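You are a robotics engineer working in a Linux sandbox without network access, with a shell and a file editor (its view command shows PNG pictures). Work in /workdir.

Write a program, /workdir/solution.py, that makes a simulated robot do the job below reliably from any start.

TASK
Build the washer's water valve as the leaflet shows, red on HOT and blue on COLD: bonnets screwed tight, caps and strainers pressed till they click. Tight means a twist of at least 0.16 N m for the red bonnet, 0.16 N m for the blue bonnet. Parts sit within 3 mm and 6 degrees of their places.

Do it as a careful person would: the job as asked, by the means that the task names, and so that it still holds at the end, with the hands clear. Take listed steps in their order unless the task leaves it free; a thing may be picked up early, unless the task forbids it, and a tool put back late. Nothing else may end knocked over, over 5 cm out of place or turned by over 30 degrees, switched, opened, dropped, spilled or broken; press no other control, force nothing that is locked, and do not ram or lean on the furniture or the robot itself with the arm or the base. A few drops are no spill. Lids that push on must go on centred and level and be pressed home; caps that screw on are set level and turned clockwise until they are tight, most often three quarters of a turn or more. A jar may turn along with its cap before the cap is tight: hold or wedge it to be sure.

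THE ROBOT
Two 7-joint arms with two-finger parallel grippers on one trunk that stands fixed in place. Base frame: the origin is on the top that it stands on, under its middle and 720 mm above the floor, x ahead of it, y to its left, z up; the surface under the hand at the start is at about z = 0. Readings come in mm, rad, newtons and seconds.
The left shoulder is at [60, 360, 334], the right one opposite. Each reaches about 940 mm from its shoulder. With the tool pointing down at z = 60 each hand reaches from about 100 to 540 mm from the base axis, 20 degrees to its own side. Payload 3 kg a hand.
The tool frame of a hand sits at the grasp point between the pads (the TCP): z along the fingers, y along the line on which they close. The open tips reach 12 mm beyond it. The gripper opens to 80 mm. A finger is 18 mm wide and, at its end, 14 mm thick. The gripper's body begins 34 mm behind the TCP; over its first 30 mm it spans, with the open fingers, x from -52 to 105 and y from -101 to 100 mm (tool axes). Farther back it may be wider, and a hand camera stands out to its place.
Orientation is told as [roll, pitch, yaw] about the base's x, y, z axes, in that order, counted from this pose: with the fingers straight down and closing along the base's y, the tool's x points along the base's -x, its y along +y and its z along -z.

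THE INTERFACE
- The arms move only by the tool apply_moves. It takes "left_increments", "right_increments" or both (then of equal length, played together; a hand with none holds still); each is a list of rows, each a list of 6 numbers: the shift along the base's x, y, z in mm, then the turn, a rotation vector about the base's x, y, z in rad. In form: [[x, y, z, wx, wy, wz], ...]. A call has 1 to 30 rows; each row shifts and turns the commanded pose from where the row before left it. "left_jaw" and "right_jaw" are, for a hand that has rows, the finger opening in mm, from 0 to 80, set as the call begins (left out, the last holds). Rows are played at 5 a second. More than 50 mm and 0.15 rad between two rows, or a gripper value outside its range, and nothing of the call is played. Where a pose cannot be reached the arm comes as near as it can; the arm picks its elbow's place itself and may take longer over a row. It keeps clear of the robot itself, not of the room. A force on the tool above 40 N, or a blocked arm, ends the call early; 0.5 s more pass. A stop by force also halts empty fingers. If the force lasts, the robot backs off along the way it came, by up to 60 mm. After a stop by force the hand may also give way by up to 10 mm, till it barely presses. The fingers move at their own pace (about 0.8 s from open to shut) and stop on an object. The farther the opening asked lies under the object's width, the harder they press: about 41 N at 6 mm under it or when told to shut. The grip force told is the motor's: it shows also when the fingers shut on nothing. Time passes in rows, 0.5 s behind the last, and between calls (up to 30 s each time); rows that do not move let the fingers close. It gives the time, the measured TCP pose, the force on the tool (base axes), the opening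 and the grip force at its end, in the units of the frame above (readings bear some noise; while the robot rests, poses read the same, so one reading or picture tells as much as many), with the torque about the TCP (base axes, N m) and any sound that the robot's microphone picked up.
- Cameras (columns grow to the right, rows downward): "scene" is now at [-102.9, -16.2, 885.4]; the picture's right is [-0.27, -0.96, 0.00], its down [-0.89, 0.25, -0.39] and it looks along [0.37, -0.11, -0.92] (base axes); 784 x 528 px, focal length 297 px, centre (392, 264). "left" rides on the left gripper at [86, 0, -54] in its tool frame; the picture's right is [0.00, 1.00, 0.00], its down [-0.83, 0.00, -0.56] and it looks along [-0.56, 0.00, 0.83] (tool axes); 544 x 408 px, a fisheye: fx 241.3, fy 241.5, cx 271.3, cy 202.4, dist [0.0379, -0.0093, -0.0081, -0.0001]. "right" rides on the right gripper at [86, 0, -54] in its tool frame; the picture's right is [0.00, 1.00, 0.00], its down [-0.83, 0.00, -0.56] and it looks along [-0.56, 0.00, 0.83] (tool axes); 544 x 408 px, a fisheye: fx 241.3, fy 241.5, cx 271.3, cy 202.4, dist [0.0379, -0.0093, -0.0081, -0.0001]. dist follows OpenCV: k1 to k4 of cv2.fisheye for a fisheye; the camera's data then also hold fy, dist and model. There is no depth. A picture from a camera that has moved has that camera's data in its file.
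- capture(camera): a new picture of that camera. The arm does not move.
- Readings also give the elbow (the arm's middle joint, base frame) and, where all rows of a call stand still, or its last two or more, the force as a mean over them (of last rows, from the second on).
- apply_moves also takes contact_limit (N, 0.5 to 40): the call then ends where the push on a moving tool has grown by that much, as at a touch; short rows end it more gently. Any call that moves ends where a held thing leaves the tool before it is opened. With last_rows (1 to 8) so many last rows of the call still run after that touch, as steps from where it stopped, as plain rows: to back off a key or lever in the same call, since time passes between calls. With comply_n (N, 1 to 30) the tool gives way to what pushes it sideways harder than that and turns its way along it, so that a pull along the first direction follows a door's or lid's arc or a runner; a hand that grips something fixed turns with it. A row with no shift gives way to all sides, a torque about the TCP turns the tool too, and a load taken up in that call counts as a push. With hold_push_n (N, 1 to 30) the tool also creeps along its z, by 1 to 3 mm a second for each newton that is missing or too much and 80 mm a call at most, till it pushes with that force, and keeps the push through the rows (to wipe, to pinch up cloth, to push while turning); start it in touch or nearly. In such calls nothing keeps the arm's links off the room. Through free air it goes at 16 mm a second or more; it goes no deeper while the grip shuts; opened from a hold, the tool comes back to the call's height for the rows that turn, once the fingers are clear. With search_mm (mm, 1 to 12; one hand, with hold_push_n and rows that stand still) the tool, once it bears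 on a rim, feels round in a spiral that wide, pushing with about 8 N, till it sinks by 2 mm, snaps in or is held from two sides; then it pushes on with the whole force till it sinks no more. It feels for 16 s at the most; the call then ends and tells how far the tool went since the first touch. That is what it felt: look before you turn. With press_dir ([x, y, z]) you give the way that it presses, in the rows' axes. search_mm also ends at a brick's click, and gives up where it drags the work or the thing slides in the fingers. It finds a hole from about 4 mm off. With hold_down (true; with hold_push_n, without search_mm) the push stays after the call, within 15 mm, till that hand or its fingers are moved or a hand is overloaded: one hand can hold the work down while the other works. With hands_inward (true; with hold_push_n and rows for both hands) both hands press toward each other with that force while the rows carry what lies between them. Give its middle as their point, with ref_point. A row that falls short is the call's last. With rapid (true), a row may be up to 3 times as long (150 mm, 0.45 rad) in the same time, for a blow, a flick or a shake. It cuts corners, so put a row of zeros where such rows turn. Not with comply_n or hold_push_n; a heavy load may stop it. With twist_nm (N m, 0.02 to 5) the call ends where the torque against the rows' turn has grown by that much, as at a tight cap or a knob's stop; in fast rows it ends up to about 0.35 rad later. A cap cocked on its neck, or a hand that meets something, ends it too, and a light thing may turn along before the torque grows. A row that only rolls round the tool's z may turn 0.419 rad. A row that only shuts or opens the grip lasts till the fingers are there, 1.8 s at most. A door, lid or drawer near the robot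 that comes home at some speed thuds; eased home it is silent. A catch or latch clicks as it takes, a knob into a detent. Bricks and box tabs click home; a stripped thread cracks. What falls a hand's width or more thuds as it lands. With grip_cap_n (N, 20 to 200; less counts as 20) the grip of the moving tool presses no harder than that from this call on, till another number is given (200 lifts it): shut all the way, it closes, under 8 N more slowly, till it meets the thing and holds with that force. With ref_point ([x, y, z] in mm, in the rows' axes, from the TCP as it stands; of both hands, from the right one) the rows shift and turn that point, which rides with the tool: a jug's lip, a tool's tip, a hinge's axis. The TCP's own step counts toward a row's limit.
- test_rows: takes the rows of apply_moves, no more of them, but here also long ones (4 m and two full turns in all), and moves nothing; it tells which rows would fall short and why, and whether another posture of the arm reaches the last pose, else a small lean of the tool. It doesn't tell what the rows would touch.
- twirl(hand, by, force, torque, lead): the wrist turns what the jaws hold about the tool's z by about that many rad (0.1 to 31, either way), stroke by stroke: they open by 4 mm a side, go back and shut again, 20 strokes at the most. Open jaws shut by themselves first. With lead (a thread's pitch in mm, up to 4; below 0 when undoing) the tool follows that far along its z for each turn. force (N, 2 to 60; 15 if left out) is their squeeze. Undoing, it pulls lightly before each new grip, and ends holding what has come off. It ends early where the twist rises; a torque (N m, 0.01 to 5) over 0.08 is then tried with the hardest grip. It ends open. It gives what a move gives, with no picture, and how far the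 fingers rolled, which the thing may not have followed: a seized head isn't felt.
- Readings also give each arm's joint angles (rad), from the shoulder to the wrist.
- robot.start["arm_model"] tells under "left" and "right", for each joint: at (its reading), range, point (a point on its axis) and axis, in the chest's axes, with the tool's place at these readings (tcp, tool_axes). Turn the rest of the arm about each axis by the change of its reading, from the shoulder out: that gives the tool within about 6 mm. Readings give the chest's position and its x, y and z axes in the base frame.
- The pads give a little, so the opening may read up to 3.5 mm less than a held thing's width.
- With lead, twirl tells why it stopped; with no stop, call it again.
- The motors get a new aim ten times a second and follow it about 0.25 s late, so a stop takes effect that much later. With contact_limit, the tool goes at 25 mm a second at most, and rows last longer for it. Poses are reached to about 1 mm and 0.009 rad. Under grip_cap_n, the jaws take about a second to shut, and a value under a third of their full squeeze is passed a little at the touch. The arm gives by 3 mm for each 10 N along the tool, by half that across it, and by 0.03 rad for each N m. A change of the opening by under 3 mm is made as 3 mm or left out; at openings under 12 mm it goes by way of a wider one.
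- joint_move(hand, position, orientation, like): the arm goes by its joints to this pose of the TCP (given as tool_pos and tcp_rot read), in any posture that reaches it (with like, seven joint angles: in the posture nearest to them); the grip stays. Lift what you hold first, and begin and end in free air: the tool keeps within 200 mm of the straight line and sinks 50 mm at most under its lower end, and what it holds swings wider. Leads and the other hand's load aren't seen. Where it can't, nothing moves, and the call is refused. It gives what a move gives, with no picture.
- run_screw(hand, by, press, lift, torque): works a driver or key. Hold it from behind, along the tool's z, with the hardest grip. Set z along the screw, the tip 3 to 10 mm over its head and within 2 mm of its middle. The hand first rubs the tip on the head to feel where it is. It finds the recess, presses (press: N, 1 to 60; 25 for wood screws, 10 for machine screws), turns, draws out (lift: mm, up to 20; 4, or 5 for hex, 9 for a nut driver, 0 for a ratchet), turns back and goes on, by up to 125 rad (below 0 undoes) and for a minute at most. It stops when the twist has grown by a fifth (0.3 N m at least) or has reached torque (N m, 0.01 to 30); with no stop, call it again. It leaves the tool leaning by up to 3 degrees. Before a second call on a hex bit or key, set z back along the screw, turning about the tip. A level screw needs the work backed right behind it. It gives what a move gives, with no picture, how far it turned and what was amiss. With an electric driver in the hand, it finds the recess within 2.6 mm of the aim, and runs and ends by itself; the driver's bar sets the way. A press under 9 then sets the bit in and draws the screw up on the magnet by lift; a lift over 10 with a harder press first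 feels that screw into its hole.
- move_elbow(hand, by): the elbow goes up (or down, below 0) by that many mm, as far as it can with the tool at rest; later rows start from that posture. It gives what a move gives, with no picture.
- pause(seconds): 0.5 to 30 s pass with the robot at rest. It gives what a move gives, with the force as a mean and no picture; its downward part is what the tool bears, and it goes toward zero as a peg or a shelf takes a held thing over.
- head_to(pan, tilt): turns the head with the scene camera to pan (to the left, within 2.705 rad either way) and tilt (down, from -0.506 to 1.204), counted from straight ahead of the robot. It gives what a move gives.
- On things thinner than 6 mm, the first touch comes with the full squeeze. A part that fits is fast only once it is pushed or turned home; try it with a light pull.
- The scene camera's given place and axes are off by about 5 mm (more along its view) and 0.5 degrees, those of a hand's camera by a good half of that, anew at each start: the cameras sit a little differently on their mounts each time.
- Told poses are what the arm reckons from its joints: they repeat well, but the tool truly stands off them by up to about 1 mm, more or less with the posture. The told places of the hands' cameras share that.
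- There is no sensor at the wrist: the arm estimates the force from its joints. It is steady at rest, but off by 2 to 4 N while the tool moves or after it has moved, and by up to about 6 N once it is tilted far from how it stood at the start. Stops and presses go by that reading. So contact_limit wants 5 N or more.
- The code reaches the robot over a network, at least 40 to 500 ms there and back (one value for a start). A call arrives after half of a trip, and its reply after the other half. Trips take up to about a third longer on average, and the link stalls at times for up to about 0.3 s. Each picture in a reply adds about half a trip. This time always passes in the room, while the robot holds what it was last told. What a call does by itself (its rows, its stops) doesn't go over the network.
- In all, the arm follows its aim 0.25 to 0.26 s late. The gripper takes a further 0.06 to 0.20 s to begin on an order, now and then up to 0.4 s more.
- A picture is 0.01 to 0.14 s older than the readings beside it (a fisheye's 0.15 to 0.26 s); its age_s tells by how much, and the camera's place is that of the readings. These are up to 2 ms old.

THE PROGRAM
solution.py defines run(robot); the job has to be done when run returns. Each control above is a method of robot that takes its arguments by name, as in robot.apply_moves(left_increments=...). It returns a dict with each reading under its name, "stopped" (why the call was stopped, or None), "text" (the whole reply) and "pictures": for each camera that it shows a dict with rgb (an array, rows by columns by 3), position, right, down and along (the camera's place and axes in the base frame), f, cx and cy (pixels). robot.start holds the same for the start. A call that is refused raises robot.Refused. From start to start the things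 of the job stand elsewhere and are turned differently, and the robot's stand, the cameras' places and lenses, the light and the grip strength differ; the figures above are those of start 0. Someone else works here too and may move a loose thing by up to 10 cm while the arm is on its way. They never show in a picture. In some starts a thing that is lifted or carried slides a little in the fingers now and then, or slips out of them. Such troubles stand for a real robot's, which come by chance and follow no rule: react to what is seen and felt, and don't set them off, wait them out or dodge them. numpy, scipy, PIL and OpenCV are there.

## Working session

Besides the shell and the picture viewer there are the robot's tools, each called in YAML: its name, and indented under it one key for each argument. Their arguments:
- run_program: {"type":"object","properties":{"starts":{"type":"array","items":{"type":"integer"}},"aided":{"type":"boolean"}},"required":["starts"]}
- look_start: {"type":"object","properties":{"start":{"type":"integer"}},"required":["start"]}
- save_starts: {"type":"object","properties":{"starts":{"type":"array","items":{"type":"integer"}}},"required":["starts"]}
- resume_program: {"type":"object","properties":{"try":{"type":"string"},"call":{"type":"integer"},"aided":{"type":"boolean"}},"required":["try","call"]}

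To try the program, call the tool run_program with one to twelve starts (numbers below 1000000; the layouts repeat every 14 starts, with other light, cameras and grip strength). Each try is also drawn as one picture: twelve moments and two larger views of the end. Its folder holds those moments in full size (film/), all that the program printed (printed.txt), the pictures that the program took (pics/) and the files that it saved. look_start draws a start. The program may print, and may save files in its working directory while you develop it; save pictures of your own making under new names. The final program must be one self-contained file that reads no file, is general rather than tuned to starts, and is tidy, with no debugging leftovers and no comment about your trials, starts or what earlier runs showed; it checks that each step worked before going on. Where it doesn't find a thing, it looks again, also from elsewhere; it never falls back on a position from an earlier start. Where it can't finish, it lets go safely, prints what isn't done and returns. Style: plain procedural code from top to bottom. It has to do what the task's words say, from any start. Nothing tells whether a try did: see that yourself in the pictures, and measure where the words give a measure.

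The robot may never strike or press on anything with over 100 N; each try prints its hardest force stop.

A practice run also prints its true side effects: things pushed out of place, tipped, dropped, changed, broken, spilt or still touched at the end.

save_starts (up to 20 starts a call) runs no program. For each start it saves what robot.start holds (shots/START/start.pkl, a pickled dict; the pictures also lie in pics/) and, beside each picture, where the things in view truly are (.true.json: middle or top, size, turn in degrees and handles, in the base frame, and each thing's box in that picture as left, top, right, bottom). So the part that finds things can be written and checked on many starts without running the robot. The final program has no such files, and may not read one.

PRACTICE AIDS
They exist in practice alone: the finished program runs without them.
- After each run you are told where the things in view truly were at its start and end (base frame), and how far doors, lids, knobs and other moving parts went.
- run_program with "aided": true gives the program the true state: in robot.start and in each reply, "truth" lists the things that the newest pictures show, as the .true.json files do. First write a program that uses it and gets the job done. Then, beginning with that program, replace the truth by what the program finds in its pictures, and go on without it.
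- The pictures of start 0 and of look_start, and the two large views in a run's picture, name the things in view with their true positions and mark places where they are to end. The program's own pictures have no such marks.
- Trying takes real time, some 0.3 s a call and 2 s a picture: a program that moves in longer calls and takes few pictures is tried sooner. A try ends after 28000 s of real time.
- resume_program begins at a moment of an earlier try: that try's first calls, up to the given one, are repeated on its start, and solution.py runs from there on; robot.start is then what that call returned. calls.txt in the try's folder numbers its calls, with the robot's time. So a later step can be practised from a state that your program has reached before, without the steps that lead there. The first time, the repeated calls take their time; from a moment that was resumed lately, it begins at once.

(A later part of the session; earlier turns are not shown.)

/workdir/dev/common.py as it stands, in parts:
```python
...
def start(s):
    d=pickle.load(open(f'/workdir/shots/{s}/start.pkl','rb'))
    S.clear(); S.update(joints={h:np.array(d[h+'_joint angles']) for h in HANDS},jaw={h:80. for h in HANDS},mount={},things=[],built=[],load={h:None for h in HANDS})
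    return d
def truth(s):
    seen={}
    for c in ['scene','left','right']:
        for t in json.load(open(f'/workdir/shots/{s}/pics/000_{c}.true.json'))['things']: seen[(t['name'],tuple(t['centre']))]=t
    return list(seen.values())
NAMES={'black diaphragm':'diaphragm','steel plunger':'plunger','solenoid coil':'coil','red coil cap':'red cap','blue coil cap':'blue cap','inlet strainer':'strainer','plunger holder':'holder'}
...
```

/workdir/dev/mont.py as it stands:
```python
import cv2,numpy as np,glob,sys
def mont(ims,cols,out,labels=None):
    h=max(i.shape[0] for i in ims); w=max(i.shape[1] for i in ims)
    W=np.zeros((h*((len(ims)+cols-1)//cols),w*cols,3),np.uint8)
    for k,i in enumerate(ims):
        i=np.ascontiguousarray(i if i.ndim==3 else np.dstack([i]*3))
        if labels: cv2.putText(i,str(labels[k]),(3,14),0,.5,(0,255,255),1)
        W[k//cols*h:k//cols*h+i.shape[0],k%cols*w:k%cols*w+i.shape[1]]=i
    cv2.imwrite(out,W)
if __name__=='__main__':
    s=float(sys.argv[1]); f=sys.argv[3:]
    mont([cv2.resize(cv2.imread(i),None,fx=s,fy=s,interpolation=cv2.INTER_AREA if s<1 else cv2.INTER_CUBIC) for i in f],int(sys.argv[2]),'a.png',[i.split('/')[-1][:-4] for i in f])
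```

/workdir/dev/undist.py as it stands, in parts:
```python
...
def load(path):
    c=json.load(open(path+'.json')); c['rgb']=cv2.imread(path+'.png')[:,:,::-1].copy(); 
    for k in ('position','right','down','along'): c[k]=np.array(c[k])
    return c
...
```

```bash
cd /workdir; cat src/30_kin.py src/50_camera.py; cat dev/common.py
```

```text
# ---------------------------------------------------------------- the arms' kinematics

SIDE = {"left": 1, "right": -1}
LINKS = [(0, 334, 0), (0, 0, -1), (0, 316, 1), (82.5, 0, 1), (-82.5, 384, -1), (0, 0, 1), (88, 0, 1)]
TOOL_LENGTH = 207.0
JOINT_ZERO = np.array([0, 0, 0, 0, 0, np.pi, 0])
JOINT_LOW = np.array([-2.862, -1.728, -2.862, 0.105, -2.862, -0.576, -3.648])
JOINT_HIGH = np.array([2.862, 1.728, 2.862, 3.037, 2.862, 3.124, 2.077])


def other(hand):
    return "left" if hand == "right" else "right"


def joint_signs(hand):
    s = -SIDE[hand]
    return np.array([s, 1, s, -1, s, -1, s])


def link_poses(hand, joints):
    """For each row of joint angles: the poses of the base, the seven links and the tool."""
    angles = np.atleast_2d(joints) * joint_signs(hand) + JOINT_ZERO
    out = np.empty((len(angles), 9, 4, 4))
    out[:, 0] = pose((60, 360 * SIDE[hand], 0))
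    for k, (a, d, twist) in enumerate(LINKS):
        spin = np.tile(np.eye(4), (len(angles), 1, 1))
        spin[:, 0, 0] = spin[:, 1, 1] = np.cos(angles[:, k])
        spin[:, 1, 0] = np.sin(angles[:, k])
        spin[:, 0, 1] = -spin[:, 1, 0]
        spin[:, 2, 3] = d
        out[:, k + 1] = out[:, k] @ pose((a, 0, 0), (twist * np.pi / 2, 0, 0)) @ spin
    out[:, 8] = out[:, 7] @ pose((0, 0, TOOL_LENGTH), np.pi * UP)
    return out


def postures(hand, T, step=0.06):
    """The joint angles that put the tool at T, over the whole range of the last joint."""
    signs = joint_signs(hand)
    t7 = np.arange(JOINT_LOW[6], JOINT_HIGH[6], step) * signs[6]
    x6 = np.sin(t7)[:, None] * T[:3, 1] - np.cos(t7)[:, None] * T[:3, 0]
    y6 = -T[:3, 2]
    z6 = np.cross(x6, y6)
    wrist = T[:3, 3] + TOOL_LENGTH * y6 - 88 * x6 - (60, 360 * SIDE[hand], 334)
    upper, lower = np.hypot(316, 82.5), np.hypot(384, 82.5)
    found = []
    with np.errstate(invalid="ignore", divide="ignore"):
        bend = np.arccos((upper ** 2 + lower ** 2 - (wrist ** 2).sum(1)) / (2 * upper * lower))
        t4 = np.arctan2(316, 82.5) + np.arctan2(384, 82.5) + bend - 2 * np.pi
        c4, s4 = np.cos(t4)[:, None], np.sin(t4)[:, None]
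        along, across = 384 + 316 * c4 - 82.5 * s4, 316 * s4 + 82.5 * c4 - 82.5
        wx, wy = (wrist * x6).sum(1), wrist @ y6
        rise = np.arcsin(along[:, 0] / np.hypot(wx, wy))
        for t6 in (rise - np.arctan2(wy, wx), np.pi - rise - np.arctan2(wy, wx)):
            c6, s6 = np.cos(t6)[:, None], np.sin(t6)[:, None]
            x5, z5 = c6 * x6 - s6 * y6, s6 * x6 + c6 * y6
            x4 = (wrist - along * z5) / across
            t5 = np.arctan2((x4 * z6).sum(1), (x4 * x5).sum(1))
            x3, y3, z3 = c4 * x4 - s4 * z5, np.cross(z5, x4), s4 * x4 + c4 * z5
            for flip in (1, -1):
                t1, t2 = np.arctan2(flip * z3[:, 1], flip * z3[:, 0]), flip * np.arccos(z3[:, 2])
                z2 = np.stack([-np.sin(t1), np.cos(t1), 0 * t1], 1)
                t3 = np.arctan2((z2 * x3).sum(1), (z2 * y3).sum(1))
                q = (np.stack([t1, t2, t3, t4, t5, t6, t7], 1) - JOINT_ZERO) * signs
                q = (q - JOINT_LOW) % (2 * np.pi) + JOINT_LOW
                found.append(q[(q < JOINT_HIGH).all(1)])
    return np.concatenate(found)


def joint_room(joints):
    """How far each posture is from the nearest end of a joint."""
    return np.minimum(joints - JOINT_LOW, JOINT_HIGH - joints).min(-1)


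def follow(hand, joints, goal, steps):
    """The postures that straight rows to the pose goal lead through, from each given posture."""
    q = np.atleast_2d(joints)
    way = []
    for k in list(range(steps, 0, -1)) + [1]:
        F = link_poses(hand, q)
        tool, axes = F[:, 8], F[:, 1:8, :3, 2] * joint_signs(hand)[:, None]
        levers = np.cross(axes, tool[:, None, :3, 3] - F[:, 1:8, :3, 3]) / 1000
        J = np.concatenate([levers, axes], 2)
        turn = Rotation.from_matrix(goal[:3, :3] @ tool[:, :3, :3].transpose(0, 2, 1)).as_rotvec()
        error = np.concatenate([(goal[:3, 3] - tool[:, :3, 3]) / 1000, turn], 1) / k
        gram = J.transpose(0, 2, 1) @ J + 1e-5 * np.eye(6)
        q = q + (J @ np.linalg.solve(gram, error[..., None]))[..., 0]
        way.append(q)
    return np.stack(way, 1)


# ---------------------------------------------------------------- the robot's bulk, as balls

ARM_BALLS = np.array([  # link, centre in the link's frame, radius
    (0, 0, 0, 30, 80), (0, 0, 0, 100, 68), (0, -85, 30, 25, 70), (0, -85, -30, 25, 70),
    (1, 0, 0, -170, 60), (1, 0, -15, -115, 60), (1, 0, -45, -60, 58), (1, 0, -30, 0, 62), (1, 0, -75, 0, 58),
    (2, 0, 0, 30, 62), (2, 0, 0, 75, 58), (2, 0, -60, 45, 58), (2, 0, -120, 15, 60), (2, 0, -170, 0, 60),
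    (3, 0, 0, -105, 60), (3, 25, 10, -60, 60), (3, 55, 35, -30, 55), (3, 82, 60, 0, 55), (3, 82, 20, 0, 58),
    (4, 0, 0, 20, 58), (4, 0, 0, 60, 55), (4, -30, 30, 35, 55), (4, -60, 60, 10, 60), (4, -82, 100, 0, 60),
    (5, 0, 0, -225, 60), (5, 0, 30, -185, 58), (5, 0, 65, -140, 40), (5, 0, 80, -95, 38),
    (5, 0, 85, -55, 42), (5, 0, 80, 0, 52), (5, 0, 45, 0, 52),
    (6, 0, 0, 10, 53), (6, 45, 0, 10, 52), (6, 88, 38, 0, 48), (6, 88, -10, 0, 52),
    (7, 0, 0, 72, 50), (7, 0, 58, 82, 30), (7, 0, -58, 82, 30), (7, 0, 88, 90, 15), (7, 0, -88, 90, 15)], float)
HAND_BALLS = np.array(  # in the tool's frame: the palm, the box behind it, the camera and its stalk
    [(x, y, -44, 11) for x in (-11, 11) for y in np.linspace(-91, 91, 15)]
    + [(0, y, z, r) for z, r in ((-62, 25), (-84, 27)) for y in np.linspace(-78, 78, 8)]
    + [(x, y, z, 10) for x in (-30, -45) for y in (-11, 11) for z in (-52, -72)]
    + [(95, -5, -65, 20), (95, 5, -65, 20), (72, 0, -75, 10), (56, 0, -82, 10), (38, 0, -89, 12)], float)
POST_BALLS = np.array(
    [(0, 0, 20, 52), (0, 0, 60, 42)] + [(x, y, 92, 22) for x in (-70, -40, -10, 20, 48) for y in (-14, 14)]
    + [(13 - 0.22 * z, 0, z, 22) for z in range(120, 760, 22)] + [(-120, 0, 900, 120)], float)


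def hand_balls(jaw):
    finger = [(x, jaw / 2 + y, z, r) for x, y, z, r in
              ((-3, 7, 5, 7), (3, 7, 5, 7), (-3, 8, -4, 8), (3, 8, -4, 8), (0, 13, -15, 12), (0, 15, -26, 13))]
    return np.concatenate([HAND_BALLS, finger, np.array(finger) * (1, -1, 1, 1)])


def carried(poses, balls):
    """The balls, given in a frame, for each of that frame's poses."""
    centres = balls[:, :3] @ poses[:, :3, :3].transpose(0, 2, 1) + poses[:, None, :3, 3]
    return np.concatenate([centres, np.broadcast_to(balls[:, 3:], centres.shape[:2] + (1,))], 2)


def arm_balls(hand, frames):
    """The left arm is the mirror image of the right one."""
    balls = []
    for k in range(8):
        link = ARM_BALLS[ARM_BALLS[:, 0] == k, 1:]
        link[:, 2 if k in (2, 4, 6) else 1] *= -SIDE[hand]
        balls.append(carried(frames[:, k], link))
    return np.concatenate(balls, 1)


def standing_balls(hand):
    """The balls of an arm and its hand as it stands now."""
    frames = link_poses(hand, S["joints"][hand])
    return np.concatenate([arm_balls(hand, frames)[0], carried(frames[:, 8], hand_balls(S["jaw"][hand]))[0]])


# ---------------------------------------------------------------- cameras

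def camera_pose(picture):
    T = np.eye(4)
    axes = np.stack([picture["right"], picture["down"], picture["along"]], 1)
    T[:3, :3] = Rotation.from_matrix(axes).as_matrix()
    T[:3, 3] = picture["position"]
    return T


def lens_factor(view, angle):
    return np.polyval(np.r_[view["dist"][::-1], 1], angle ** 2)


def project(view, points):
    x, y, z = np.moveaxis((np.asarray(points, float) - view["pose"][:3, 3]) @ view["pose"][:3, :3], -1, 0)
    if view["dist"] is None:
        scale = 1 / np.maximum(z, 1.0)
    else:
        r = np.hypot(x, y) + 1e-9
        angle = np.arctan2(r, z)
        scale = angle * lens_factor(view, np.minimum(angle, 1.3)) / r
    return np.stack([x * scale, y * scale], -1) * view["focal"] + view["centre"]


def rays(view, pixels):
    flat = (np.asarray(pixels, float) - view["centre"]) / view["focal"]
    ahead = np.ones_like(flat[..., :1])
    if view["dist"] is not None:
        r = angle = np.linalg.norm(flat, axis=-1, keepdims=True) + 1e-9
        for _ in range(6):
            angle = r / lens_factor(view, np.minimum(angle, 1.3))
        flat, ahead = flat / r * np.sin(angle), np.cos(angle)
    return unit(np.concatenate([flat, ahead], -1)) @ view["pose"][:3, :3].T


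def on_level(view, pixels, z=0.0):
    """Where the pixels' rays meet the height z."""
    eye, d = view["pose"][:3, 3], rays(view, pixels)
    return eye + d * (z - eye[2]) / np.minimum(d[..., 2:], -1e-3)


def sample(image, pixels, how=cv2.INTER_LINEAR):
    """The image's values at an array of pixels; zero outside it."""
    at = np.asarray(pixels, np.float32)
    grid = at if at.ndim == 3 else at.reshape(1, -1, 2)
    return cv2.remap(image, grid, None, how).reshape(at.shape[:-1] + image.shape[2:])


def make_view(camera, picture):
    """A picture with its corrected camera pose and its colours counted from the table's."""
    rgb = cv2.GaussianBlur(picture["rgb"].astype(np.float32), (0, 0), 0.7)
    fisheye = picture.get("model") == "fisheye"
    view = {"camera": camera, "rgb": rgb, "told": camera_pose(picture),
            "dist": np.array(picture["dist"]) if fisheye else None,
            "focal": np.array([picture["f"], picture.get("fy", picture["f"])]),
            "centre": np.array([picture["cx"], picture["cy"]])}
    view["pose"] = view["told"] @ S["mount"].get(camera, np.eye(4))
    view["pixels"] = np.dstack(np.meshgrid(np.arange(rgb.shape[1]), np.arange(rgb.shape[0]))).astype(float)
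    view["lit"] = np.linalg.norm(view["pixels"] - view["centre"], axis=2) < (262 if fisheye else 1e4)
    r, g, b = np.moveaxis(np.log(rgb + 10), 2, 0)
    light, warmth, green = (r + g + b) / 3, r - b, g - (r + b) / 2
    usable = view["lit"] & (light > 3.8) & (warmth > -0.62)
    table = usable & (warmth < np.percentile(warmth[usable], 3) + 0.08)
    warmth, green = warmth - np.median(warmth[table]), green - np.median(green[table])
    view["table"] = usable & (np.abs(warmth) < 0.1)
    weight = view["table"].astype(np.float32)
    around = ((cv2.blur(light * weight, (41, 41)) + 0.01 * np.median(light[table]))
              / (cv2.blur(weight, (41, 41)) + 0.01))
    view["colour"] = np.dstack([light - around, warmth, green]).astype(np.float32)
    return view


def cast(shape, eye, directions):
    """For each ray: the distance to the shape and the number of the piece that it meets, or -1."""
    depth = np.full(directions.shape[:-1], np.inf)
    piece = np.full(directions.shape[:-1], -1)
    for k, (T, half, is_round, _) in enumerate(shape):
        o, d = (eye - T[:3, 3]) @ T[:3, :3], directions @ T[:3, :3] + 1e-12
        middle, spread = -o / d, half / np.abs(d)
        near, far = middle - spread, middle + spread
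        if is_round:
            a, b = d[..., 0] ** 2 + d[..., 1] ** 2, d[..., :2] @ o[:2]
            square = b * b - a * (o[:2] @ o[:2] - half[0] ** 2)
            root = np.sqrt(np.maximum(square, 0))
            near = np.maximum(near[..., 2], (-b - root) / a)
            far = np.minimum(far[..., 2], (-b + root) / a)
        else:
            near, far = near.max(-1), far.min(-1)
        hit = (near < far) & (near > 0) & (near < depth)
        depth[hit], piece[hit] = near[hit], k
    return depth, piece


def draw_balls(view, mask, balls, spare):
    """Marks the pixels that the balls cover."""
    seen = balls[:, :3] - view["pose"][:3, 3]
    distance = np.linalg.norm(seen, axis=1)
    for towards, far, radius in zip(unit(seen), distance, balls[:, 3] + spare):
        if far > 1.3 * radius and towards @ view["pose"][:3, 2] > -0.1:
            u = unit(np.cross(towards, (0.3, 0.5, 0.8)))
            ring = np.cos(RING)[:, None] * u + np.sin(RING)[:, None] * np.cross(towards, u)
            points = view["pose"][:3, 3] + towards * np.sqrt(far ** 2 - radius ** 2) + ring * radius
            draw_hull(view, mask, points)


def draw_hull(view, mask, points):
    pixels = np.clip(project(view, points), -3000, 3000).round().astype(np.int32)
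    cv2.fillConvexPoly(mask, cv2.convexHull(pixels), 1)


RING = np.arange(12) * np.pi / 6


def robot_mask(view):
    mask = np.zeros(view["rgb"].shape[:2], np.uint8)
    draw_balls(view, mask, POST_BALLS[:-1], 2)
    for hand in HANDS:
        balls = standing_balls(hand)
        if hand == view["camera"]:
            draw_balls(view, mask, balls[:13], 4)
            draw_balls(view, mask, balls[len(ARM_BALLS):], 1)
        else:
            draw_balls(view, mask, balls, 8)
    return (mask > 0) | ~view["lit"]


import sys,glob,json,pickle,time,os
sys.path.insert(0,'/workdir/dev')
from mont import mont
exec(''.join(open(f).read() for f in sorted(glob.glob('/workdir/src/*.py'))))
np.set_printoptions(precision=2,suppress=True,linewidth=170)
def start(s):
    d=pickle.load(open(f'/workdir/shots/{s}/start.pkl','rb'))
    S.clear(); S.update(joints={h:np.array(d[h+'_joint angles']) for h in HANDS},jaw={h:80. for h in HANDS},mount={},things=[],built=[],load={h:None for h in HANDS})
    return d
def truth(s):
    seen={}
    for c in ['scene','left','right']:
        for t in json.load(open(f'/workdir/shots/{s}/pics/000_{c}.true.json'))['things']: seen[(t['name'],tuple(t['centre']))]=t
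    return list(seen.values())
NAMES={'black diaphragm':'diaphragm','steel plunger':'plunger','solenoid coil':'coil','red coil cap':'red cap','blue coil cap':'blue cap','inlet strainer':'strainer','plunger holder':'holder'}
def true_pose(t):
    k=NAMES.get(t['name'],t['name'])
    T=pose(t['centre'],np.radians(t['yaw'])*UP)@pose(turn=(0,np.radians(t['tilt']),0))@pose((0,-6.5 if k=='coil' else 0,-t['size'][2]/2))
    return k,T
def loadpic(path):
    path=path.replace('.png','')
    c=json.load(open(path+'.json')); c['rgb']=cv2.imread(path+'.png')[:,:,::-1].copy(); return c
def bgr(v): return np.ascontiguousarray(v['rgb'][:,:,::-1].clip(0,255).astype(np.uint8))
def outline(im,m,col=(0,255,255)):
    cs,_=cv2.findContours(m.astype(np.uint8),cv2.RETR_LIST,cv2.CHAIN_APPROX_NONE); cv2.drawContours(im,cs,-1,col,1)
```

```bash
cd /workdir; cat dev/fitvalve.py; cat dev/e2.py; cat dev/mont.py
```

```text
import sys,glob; sys.path.insert(0,'dev')
from undist import *
from mont import mont
from scipy.spatial.transform import Rotation as Rot
from scipy.optimize import least_squares
np.set_printoptions(precision=2,suppress=True)
def fixcam(c,d):
    A=np.stack([c['right'],c['down'],c['along']],1); B=A@Rot.from_rotvec(d[3:]/100).as_matrix()
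    return dict(c,position=c['position']+A@d[:3],right=B[:,0],down=B[:,1],along=B[:,2])
names='bx by dotz dotr seatz seatr iy iz ir ior px py0 py1 pz lx0 lx1 ly0 ly1 seato'.split()
g0=np.array([38,18,46,3.2,53,14,-35,50,10,13,82,-64,52,3,22,56,-63,-52,16.5])
def model(g):
    bx,by,dotz,dotr,seatz,seatr,iy,iz,ir,ior,px,py0,py1,pz,lx0,lx1,ly0,ly1,seato=g
    P=[];N=[];S=[]
    def circ(x,y,z,r,s,n):
        a=np.arange(n)*2*np.pi/n; d=np.stack([np.cos(a),np.sin(a),0*a],1); P.append([x,y,z]+r*d); N.append(np.cross([0,0,1],d)); S.append(np.full(n,s))
    def line(a,b,s,n):
        a,b=np.array(a),np.array(b); t=(np.arange(n)+.5)/n; P.append(a+t[:,None]*(b-a)); N.append(np.tile((b-a)/np.linalg.norm(b-a),(n,1))); S.append(np.full(n,s))
    for s in (-1,1):
        circ(s*bx,by,dotz,dotr,1,24); circ(s*bx,by,seatz,seatr,1,40); circ(s*bx,iy,iz,ir,1,40); circ(s*bx,iy,iz,ior,-1,30);circ(s*bx,by,seatz,seato,-1,30)
        line([s*px,py0,pz],[s*px,py1,pz],0,20)
        line([s*lx0,ly0,pz],[s*lx0,ly1,pz],0,5); line([s*lx1,ly0,pz],[s*lx1,ly1,pz],0,5); line([s*lx0,ly1,pz],[s*lx1,ly1,pz],0,8)
    line([-px,py0,pz],[px,py0,pz],0,20); line([-px,py1,pz],[px,py1,pz],0,20)
    return np.concatenate(P),np.concatenate(N),np.concatenate(S)
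def world(v,P): return Rot.from_euler('z',v[2]/100).apply(P)+[v[0],v[1],0]
def search(c,P,T,S,reach):
    p=project(c,P); t=project(c,P+.1*T)-p; t/=np.linalg.norm(t,axis=1,keepdims=True); n=np.stack([-t[:,1],t[:,0]],1)
    s=np.arange(-reach,reach+.01,.25); q=(p[:,None]+s[None,:,None]*n[:,None]).astype(np.float32)
    v=cv2.remap(c['f32'],q[...,0],q[...,1],cv2.INTER_CUBIC); d=np.gradient(v,axis=1)
    m=np.where(S[:,None]==0,np.linalg.norm(d,axis=2)/1.7,S[:,None]*d.mean(2))
    k=m.argmax(1); ok=(k>0)&(k<len(s)-1); k=k.clip(1,len(s)-2); i=np.arange(len(k))
    a,b,e=m[i,k-1],m[i,k],m[i,k+1]; off=s[k]+.25*.5*(a-e)/np.minimum(a-2*b+e,-1e-6)
    return p+off[:,None]*n,n,np.where(ok&(b>1.2),np.minimum(b/5,1),0)
sets=[]
for run,h,ks,v in [('005_start26','left',range(6,11),[250,-150,-157]),('005_start12','left',range(6,11),[250,-150,-157]),('002_start0','right',[-3,-2,-1],[283,-212,-78.5])]:
    f=sorted(x for x in glob.glob(f'runs/{run}/pics/*_{h}.png') if '000_' not in x)
    cs=[load(f[k][:-4]) for k in ks]
    for c in cs: c['f32']=cv2.GaussianBlur(c['rgb'].astype(np.float32),(0,0),.7)
    sets.append((cs,v))
sets=sets[:2]
x=np.concatenate([g0]+[np.r_[v,np.zeros(6)] for _,v in sets]); G=len(g0)
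for it,reach in enumerate([7,7,5,4,3,3,2,2,2]):
    P,T,S=model(x[:G]); obs=[]
    for k,(cs,_) in enumerate(sets):
        y=x[G+9*k:G+9*k+9]
        obs.append([search(fixcam(c,y[3:]),world(y,P),world([0,0,y[2]],T),S,reach) for c in cs])
    def res(x):
        P,T,S=model(x[:G]); r=[(x[:G]-g0)*(3 if it<2 else .1),[(x[13]-3)*30]]
        for k,(cs,_) in enumerate(sets):
            y=x[G+9*k:G+9*k+9]; r.append(y[3:]/[3,3,3,.5,.5,.5])
            for c,(p,n,w) in zip(cs,obs[k]): r.append(((project(fixcam(c,y[3:]),world(y,P))-p)*n).sum(1)*w)
        return np.concatenate(r)
    o=least_squares(res,x,loss='cauchy',f_scale=reach/6,max_nfev=15); x=o.x
    print(it,np.median(np.abs(o.fun[o.fun!=0])),x[G:])
print(dict(zip(names,np.round(x[:G],2).tolist())))
ims=[]
for k,(cs,_) in enumerate(sets):
    y=x[G+9*k:G+9*k+9]
    for c in cs[:4:2] if k else cs[1:4:2]:
        im=cv2.resize(c['rgb'],None,fx=3,fy=3,interpolation=cv2.INTER_CUBIC)
        for p in project(fixcam(c,y[3:]),world(y,model(x[:G])[0])): cv2.circle(im,tuple(np.round((p*3+1)*16).astype(int)),16,(255,0,255),-1,shift=4)
        ims.append(im[80:880,400:1250,::-1])
mont(ims,2,'a.png')
import time
np.set_printoptions(precision=3,suppress=True)
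def Q(r,h): return np.array(r[h+'_joint angles'])
def jm(robot,S,h,p,rpy,pick=None):
    qs=postures(h,np.array(p,float),Rof(rpy),0.01)
    if not len(qs): print('no ik',p,rpy); return
    q=qs[np.argmin((np.abs(qs-Q(S[0],h))*[1,1,1,1,1,1,.1]).sum(1) if pick is None else np.abs(qs-pick).sum(1))]
    try: r=robot.joint_move(hand=h,position=list(map(float,p)),orientation=list(map(float,rpy)),like=q.tolist())
    except robot.Refused as e: print('refused',e); return
    print('jm',h,p,'like',q,'got',Q(r,h),r['stopped'],r['clock']); S[0]=r
def lin(robot,S,h,p,yaw=None,pitch=0,**kw):
    r=S[0]; p0=np.array(r[h+'_tool_pos']); Ra=Rof(r[h+'_tcp_rot'])
    w=Rot.from_matrix(Rof([0,np.radians(pitch),np.radians(yaw)])@Ra.T).as_rotvec() if yaw is not None else np.zeros(3)
    d=np.array(p)-p0; n=int(max(np.linalg.norm(d)/40,np.linalg.norm(w)/.14))+1
    S[0]=robot.apply_moves(**{h+'_increments':[list(map(float,np.r_[d,w]/n))]*n},**kw)
    print('lin',h,p,S[0][h+'_tool_pos'],Q(S[0],h),S[0]['stopped'],S[0]['clock'])
def cap(robot,h):
    robot.pause(seconds=0.5); robot.capture(camera=h)
def run(robot):
    S=[robot.start]
    jm(robot,S,'left',[380,260,200],[0,0,0])
    if robot.start['pictures']['left']['f']==0: return
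    h='left'
    lin(robot,S,h,[367+35,198,25],0); cap(robot,h)
    lin(robot,S,h,[367,198,24],0); cap(robot,h)
    lin(robot,S,h,[367,198,24],0,20); cap(robot,h)
    lin(robot,S,h,[367+75,198,45],0); cap(robot,h)
    lin(robot,S,h,[395,100,100],-30)
    lin(robot,S,h,[395,37,20],-30); cap(robot,h)
    lin(robot,S,h,[395,37,20],-30,20); cap(robot,h)
    lin(robot,S,h,[330,37,150],-30)
    lin(robot,S,h,[250,-150,130],-60); cap(robot,h)
    lin(robot,S,h,[250,-150,130],0); cap(robot,h)
    lin(robot,S,h,[250,-150,130],-120); cap(robot,h)
    lin(robot,S,h,[250,-150,130],-180); cap(robot,h)
    lin(robot,S,h,[250,-150,130],-90)
    lin(robot,S,h,[250,-110,90],-90,25); cap(robot,h)
    lin(robot,S,h,[200,50,150],-90)
    lin(robot,S,h,[177,100,55],-90); cap(robot,h)
    lin(robot,S,h,[177,120,55],-156); cap(robot,h)
    lin(robot,S,h,[200,100,200],-90)
    lin(robot,S,h,[380,300,250],0)
    h='right'
    jm(robot,S,h,[420,-430,200],[0,0,0])
    lin(robot,S,h,[405+30,-397,45],0); cap(robot,h)
    lin(robot,S,h,[405,-397,30],0,20); cap(robot,h)
    lin(robot,S,h,[405+70,-397,50],0); cap(robot,h)
    lin(robot,S,h,[400,-300,120],0)
    lin(robot,S,h,[351+20,-199,28],0); cap(robot,h)
    lin(robot,S,h,[390,-330,100],0); cap(robot,h)
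    lin(robot,S,h,[390,-330,100],180-1); cap(robot,h)
    r=robot.head_to(pan=0.6,tilt=0.3); robot.capture(camera='scene')
import cv2,numpy as np,glob,sys
def mont(ims,cols,out,labels=None):
    h=max(i.shape[0] for i in ims); w=max(i.shape[1] for i in ims)
    W=np.zeros((h*((len(ims)+cols-1)//cols),w*cols,3),np.uint8)
    for k,i in enumerate(ims):
        i=np.ascontiguousarray(i if i.ndim==3 else np.dstack([i]*3))
        if labels: cv2.putText(i,str(labels[k]),(3,14),0,.5,(0,255,255),1)
        W[k//cols*h:k//cols*h+i.shape[0],k%cols*w:k%cols*w+i.shape[1]]=i
    cv2.imwrite(out,W)
if __name__=='__main__':
    s=float(sys.argv[1]); f=sys.argv[3:]
    mont([cv2.resize(cv2.imread(i),None,fx=s,fy=s,interpolation=cv2.INTER_AREA if s<1 else cv2.INTER_CUBIC) for i in f],int(sys.argv[2]),'a.png',[i.split('/')[-1][:-4] for i in f])
```

View /workdir/start0/pics/000_scene.png

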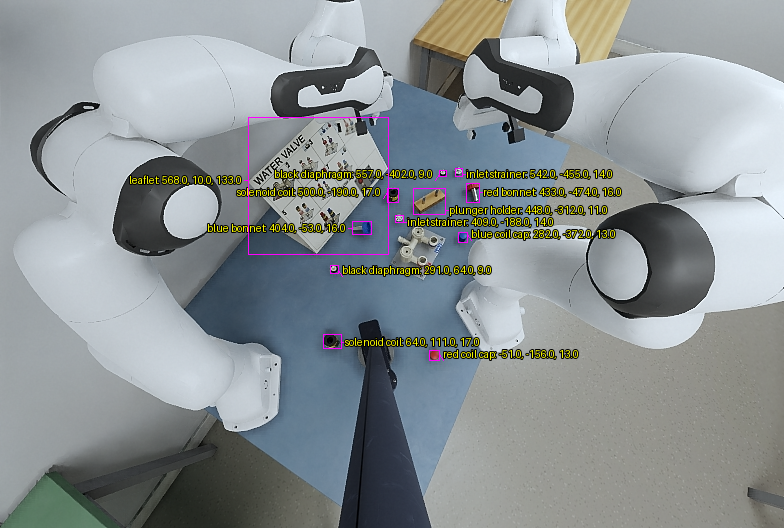

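```bash
cd /workdir; cat > /tmp/l.py <<'E'
exec(open('dev/common.py').read())
for s in range(14):
    d=start(s)
    print(s,'L',np.round(d['left_tool_pos']),'R',np.round(d['right_tool_pos']),d['head pan, tilt'])
    print('   ','; '.join(f"{NAMES.get(t['name'],t['name'])} {t['centre'][0]:.0f},{t['centre'][1]:.0f} y{t['yaw']:.0f}" for t in sorted(truth(s),key=lambda t:t['name']) if t['name']!='steel plunger'))
E
python3 /tmp/l.py; python3 dev/mont.py 0.62 3 shots/{1,2,3,4,5,6,7,8,12}/pics/000_scene.png
```

```text
0 L [ 550. -102.  305.] R [ 396. -409.  344.] [-0.278, 1.173]
    diaphragm 291,64 y116; diaphragm 557,-402 y101; blue bonnet 404,-53 y71; blue cap 282,-372 y-149; strainer 409,-188 y11; strainer 542,-455 y-135; leaflet 568,10 y-49; holder 448,-312 y-71; red bonnet 433,-474 y176; red cap -51,-156 y-168; coil 64,111 y143; coil 500,-190 y43
1 L [513. -76. 365.] R [ 426. -526.  308.] [-0.354, 1.079]
    diaphragm 400,-85 y-67; diaphragm 565,-236 y-162; blue bonnet 124,-231 y153; blue cap 625,-398 y-140; strainer 145,0 y170; strainer 602,-468 y118; leaflet 543,15 y-49; holder 389,-380 y-43; red bonnet 342,-487 y177; red cap 114,-128 y-97; coil 251,-370 y-74; coil 529,-351 y140
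2 L [460. 452. 365.] R [485.  -7. 328.] [0.19, 1.143]
    diaphragm 334,119 y-174; diaphragm 58,-131 y-154; blue bonnet 373,351 y176; blue cap 155,-58 y15; strainer 485,401 y-129; strainer 328,18 y-25; leaflet 600,59 y-140; red bonnet 260,-11 y98; red cap 623,438 y-123; coil 543,276 y-162; coil 205,384 y-105
3 L [526. -59. 292.] R [ 368. -421.  287.] [-0.531, 1.096]
    diaphragm 295,10 y167; diaphragm 350,-365 y-18; blue bonnet 45,-162 y-149; blue cap 269,-552 y74; strainer 141,-265 y69; strainer 422,-311 y-113; leaflet 603,-57 y-32; holder 490,-254 y-12; red bonnet 531,-519 y-38; red cap 155,-138 y-91; coil 183,0 y175; coil 635,-428 y180
4 L [529. -84. 316.] R [ 366. -406.  348.] [-0.496, 1.121]
    diaphragm 100,-44 y-173; diaphragm 603,-425 y23; blue bonnet 141,112 y38; blue cap 442,-496 y-151; strainer 179,-316 y141; strainer 230,-369 y85; leaflet 552,8 y-40; holder 478,-335 y-9; red bonnet 261,-521 y-90; red cap 302,-98 y52; coil 253,52 y0; coil 430,-103 y-144
5 L [521.  32. 284.] R [ 445. -448.  338.] [-0.33, 1.089]
    diaphragm 169,48 y-45; diaphragm 665,-274 y87; blue bonnet 238,100 y33; blue cap 373,-363 y-84; strainer 95,-45 y121; strainer 514,-326 y44; leaflet 558,2 y-29; holder 430,-320 y-39; red bonnet 431,-497 y-67; red cap 333,-115 y-164; coil 247,-38 y111; coil 421,-178 y107
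6 L [396. 541. 307.] R [514.   2. 319.] [0.48, 1.141]
    diaphragm 451,266 y-8; diaphragm 395,98 y113; blue bonnet 634,345 y-19; blue cap -93,175 y71; strainer 218,262 y173; strainer 50,-75 y-106; leaflet 568,-8 y-144; red bonnet 73,218 y76; red cap 390,418 y3; coil 516,402 y-87; coil 374,340 y98
7 L [554. -81. 329.] R [ 438. -456.  341.] [-0.04, 1.129]
    diaphragm 96,-107 y16; diaphragm 478,-342 y119; blue bonnet 244,-29 y-103; blue cap 120,-191 y29; strainer 274,-87 y-132; strainer 308,-323 y55; leaflet 499,28 y-43; holder 407,-406 y-63; red bonnet 653,-357 y-75; red cap 176,-264 y41; coil 140,137 y110; coil 353,-97 y162
8 L [535.  -1. 364.] R [ 314. -432.  336.] [-0.227, 1.091]
    diaphragm 243,-9 y79; diaphragm 337,-101 y15; blue bonnet 140,-82 y71; blue cap 558,-227 y-96; strainer 107,43 y60; strainer 668,-292 y3; leaflet 577,-17 y-47; holder 442,-199 y-37; red bonnet 585,-424 y-2; red cap 290,-61 y66; coil 153,106 y-163; coil 293,-401 y91
9 L [412. 385. 357.] R [579.  -5. 353.] [0.276, 1.136]
    diaphragm 605,310 y-116; diaphragm 28,-114 y79; blue bonnet 501,252 y89; blue cap 415,159 y154; strainer 353,440 y-152; strainer 338,-99 y175; leaflet 572,41 y-143; red bonnet 351,80 y171; red cap 379,353 y-146; coil 207,286 y-61; coil 426,286 y118
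10 L [519. -49. 360.] R [ 368. -393.  292.] [-0.394, 1.107]
    diaphragm 127,-35 y54; diaphragm 293,-398 y152; blue bonnet 307,-8 y35; blue cap 346,-374 y-70; strainer 13,-172 y-34; strainer 161,-222 y42; leaflet 517,39 y-53; holder 444,-365 y-54; red bonnet 375,-122 y84; red cap 190,-327 y61; coil 456,-206 y-88; coil 566,-424 y19
11 L [581. -51. 338.] R [ 695. -360.  241.] [-0.103, 1.152]
    diaphragm 258,45 y-151; diaphragm 560,-262 y152; blue bonnet 27,153 y-44; strainer 106,0 y-130; strainer 440,-357 y-111; leaflet 553,9 y-51; holder 431,-177 y-67; red bonnet 442,-508 y-100; red cap 363,-99 y20; coil 348,-353 y20; coil 88,-234 y11
12 L [639. -11. 361.] R [ 407. -534.  258.] [-0.449, 1.152]
    diaphragm 395,37 y-114; diaphragm 452,-470 y64; blue bonnet 177,145 y-66; blue cap 129,-226 y161; strainer 367,198 y-136; strainer 99,-157 y-60; leaflet 561,-112 y-96; holder 240,-339 y-77; red bonnet 247,-512 y-123; red cap 351,-199 y110; coil 157,-9 y-21; coil 405,-397 y3
13 L [514.  20. 308.] R [ 384. -500.  302.] [-0.155, 1.161]
    diaphragm 192,-110 y-18; diaphragm 425,-129 y147; blue bonnet 196,60 y62; blue cap 400,-183 y-129; strainer 97,22 y160; strainer 493,-418 y140; leaflet 558,-43 y-39; holder 339,-387 y-29; red bonnet 425,-278 y-156; red cap 381,-81 y85; coil 199,-328 y-125; coil 292,-28 y-113
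```

View /workdir/a.png

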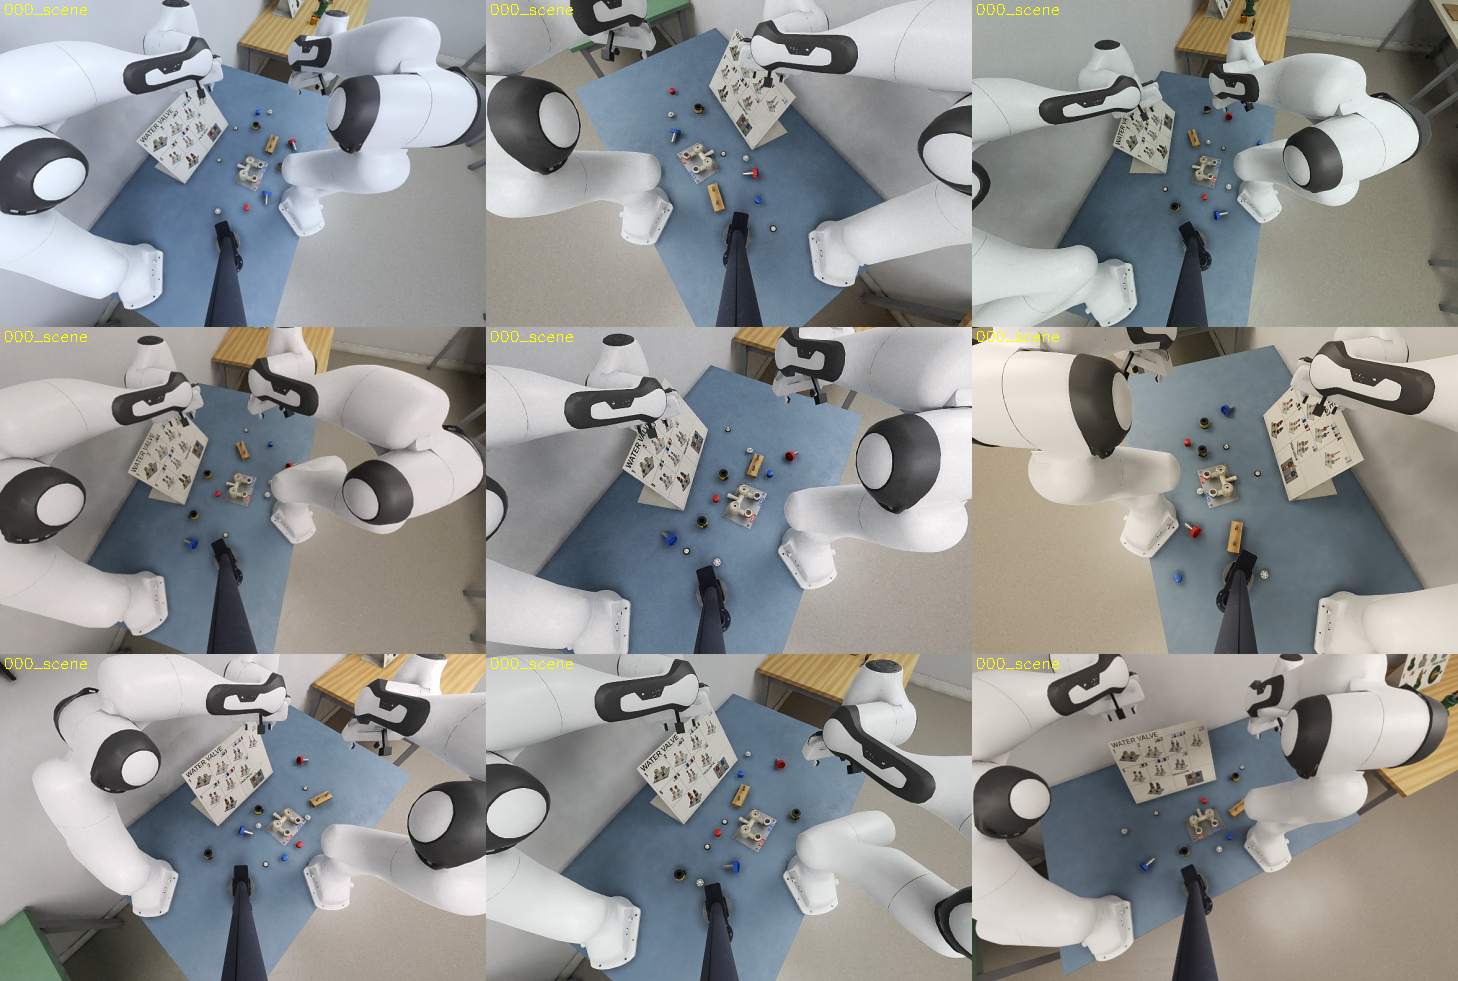

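```bash
cd /workdir; ls runs/005_start26/pics | grep png | tr '\n' ' '; python3 dev/mont.py 0.75 4 $(ls runs/005_start26/pics/*_left.png runs/005_start26/pics/*_right.png | grep -v 000_ | head -20); python3 - <<'E'
import json
for t in json.load(open('/workdir/shots/2/pics/000_scene.true.json'))['things']: print(t)
E
```

```text
000_left.png 000_right.png 000_scene.png 005_left.png 008_left.png 012_left.png 015_left.png 020_left.png 023_left.png 028_left.png 032_left.png 036_left.png 039_left.png 045_left.png 049_left.png 053_left.png 060_right.png 064_right.png 067_right.png 072_right.png 076_right.png 080_right.png 082_scene.png {'name': 'black diaphragm', 'centre': [334.0, 119.0, 9.0], 'size': [26.0, 26.0, 18.0], 'yaw': -174.0, 'tilt': 0, 'foot_top_z': [0.0, 18.0], 'box': [378, 244, 388, 253]}
{'name': 'steel plunger', 'centre': [158.0, 123.0, 32.0], 'size': [10.0, 10.0, 52.0], 'yaw': -151.0, 'tilt': 0, 'foot_top_z': [6.0, 58.0], 'box': [364, 301, 369, 309]}
{'name': 'solenoid coil', 'centre': [543.0, 276.0, 17.0], 'size': [36.0, 49.0, 34.0], 'yaw': -162.0, 'tilt': 0, 'foot_top_z': [0.0, 34.0], 'box': [336, 167, 353, 184]}
{'name': 'black diaphragm', 'centre': [58.0, -131.0, 9.0], 'size': [26.0, 26.0, 18.0], 'yaw': -154.0, 'tilt': 0, 'foot_top_z': [0.0, 18.0], 'box': [458, 363, 469, 375]}
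{'name': 'solenoid coil', 'centre': [205.0, 384.0, 17.0], 'size': [36.0, 49.0, 34.0], 'yaw': -105.0, 'tilt': 0, 'foot_top_z': [0.0, 34.0]}
{'name': 'red bonnet', 'centre': [260.0, -11.0, 16.0], 'size': [43.0, 43.0, 60.0], 'yaw': 98.0, 'tilt': 107, 'foot_top_z': [-13.0, 46.0], 'box': [415, 271, 440, 288]}
{'name': 'red coil cap', 'centre': [623.0, 438.0, 13.0], 'size': [26.0, 26.0, 26.0], 'yaw': -123.0, 'tilt': 0, 'foot_top_z': [0.0, 26.0], 'box': [295, 141, 306, 153]}
{'name': 'inlet strainer', 'centre': [485.0, 401.0, 14.0], 'size': [25.0, 25.0, 28.0], 'yaw': -129.0, 'tilt': 0, 'foot_top_z': [0.0, 28.0], 'box': [294, 181, 303, 190]}
{'name': 'blue bonnet', 'centre': [373.0, 351.0, 16.0], 'size': [43.0, 43.0, 60.0], 'yaw': 176.0, 'tilt': 107, 'foot_top_z': [-13.0, 46.0], 'box': [298, 207, 314, 231]}
{'name': 'blue coil cap', 'centre': [155.0, -58.0, 13.0], 'size': [26.0, 26.0, 26.0], 'yaw': 15.0, 'tilt': 0, 'foot_top_z': [0.0, 26.0], 'box': [433, 316, 445, 329]}
{'name': 'inlet strainer', 'centre': [328.0, 18.0, 14.0], 'size': [25.0, 25.0, 28.0], 'yaw': -25.0, 'tilt': 0, 'foot_top_z': [0.0, 28.0], 'box': [415, 251, 424, 260]}
{'name': 'leaflet', 'centre': [600.0, 59.0, 133.0], 'size': [420.0, 193.0, 265.0], 'yaw': -140.0, 'tilt': 0, 'foot_top_z': [0.0, 265.0], 'box': [360, 44, 500, 242]}
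```

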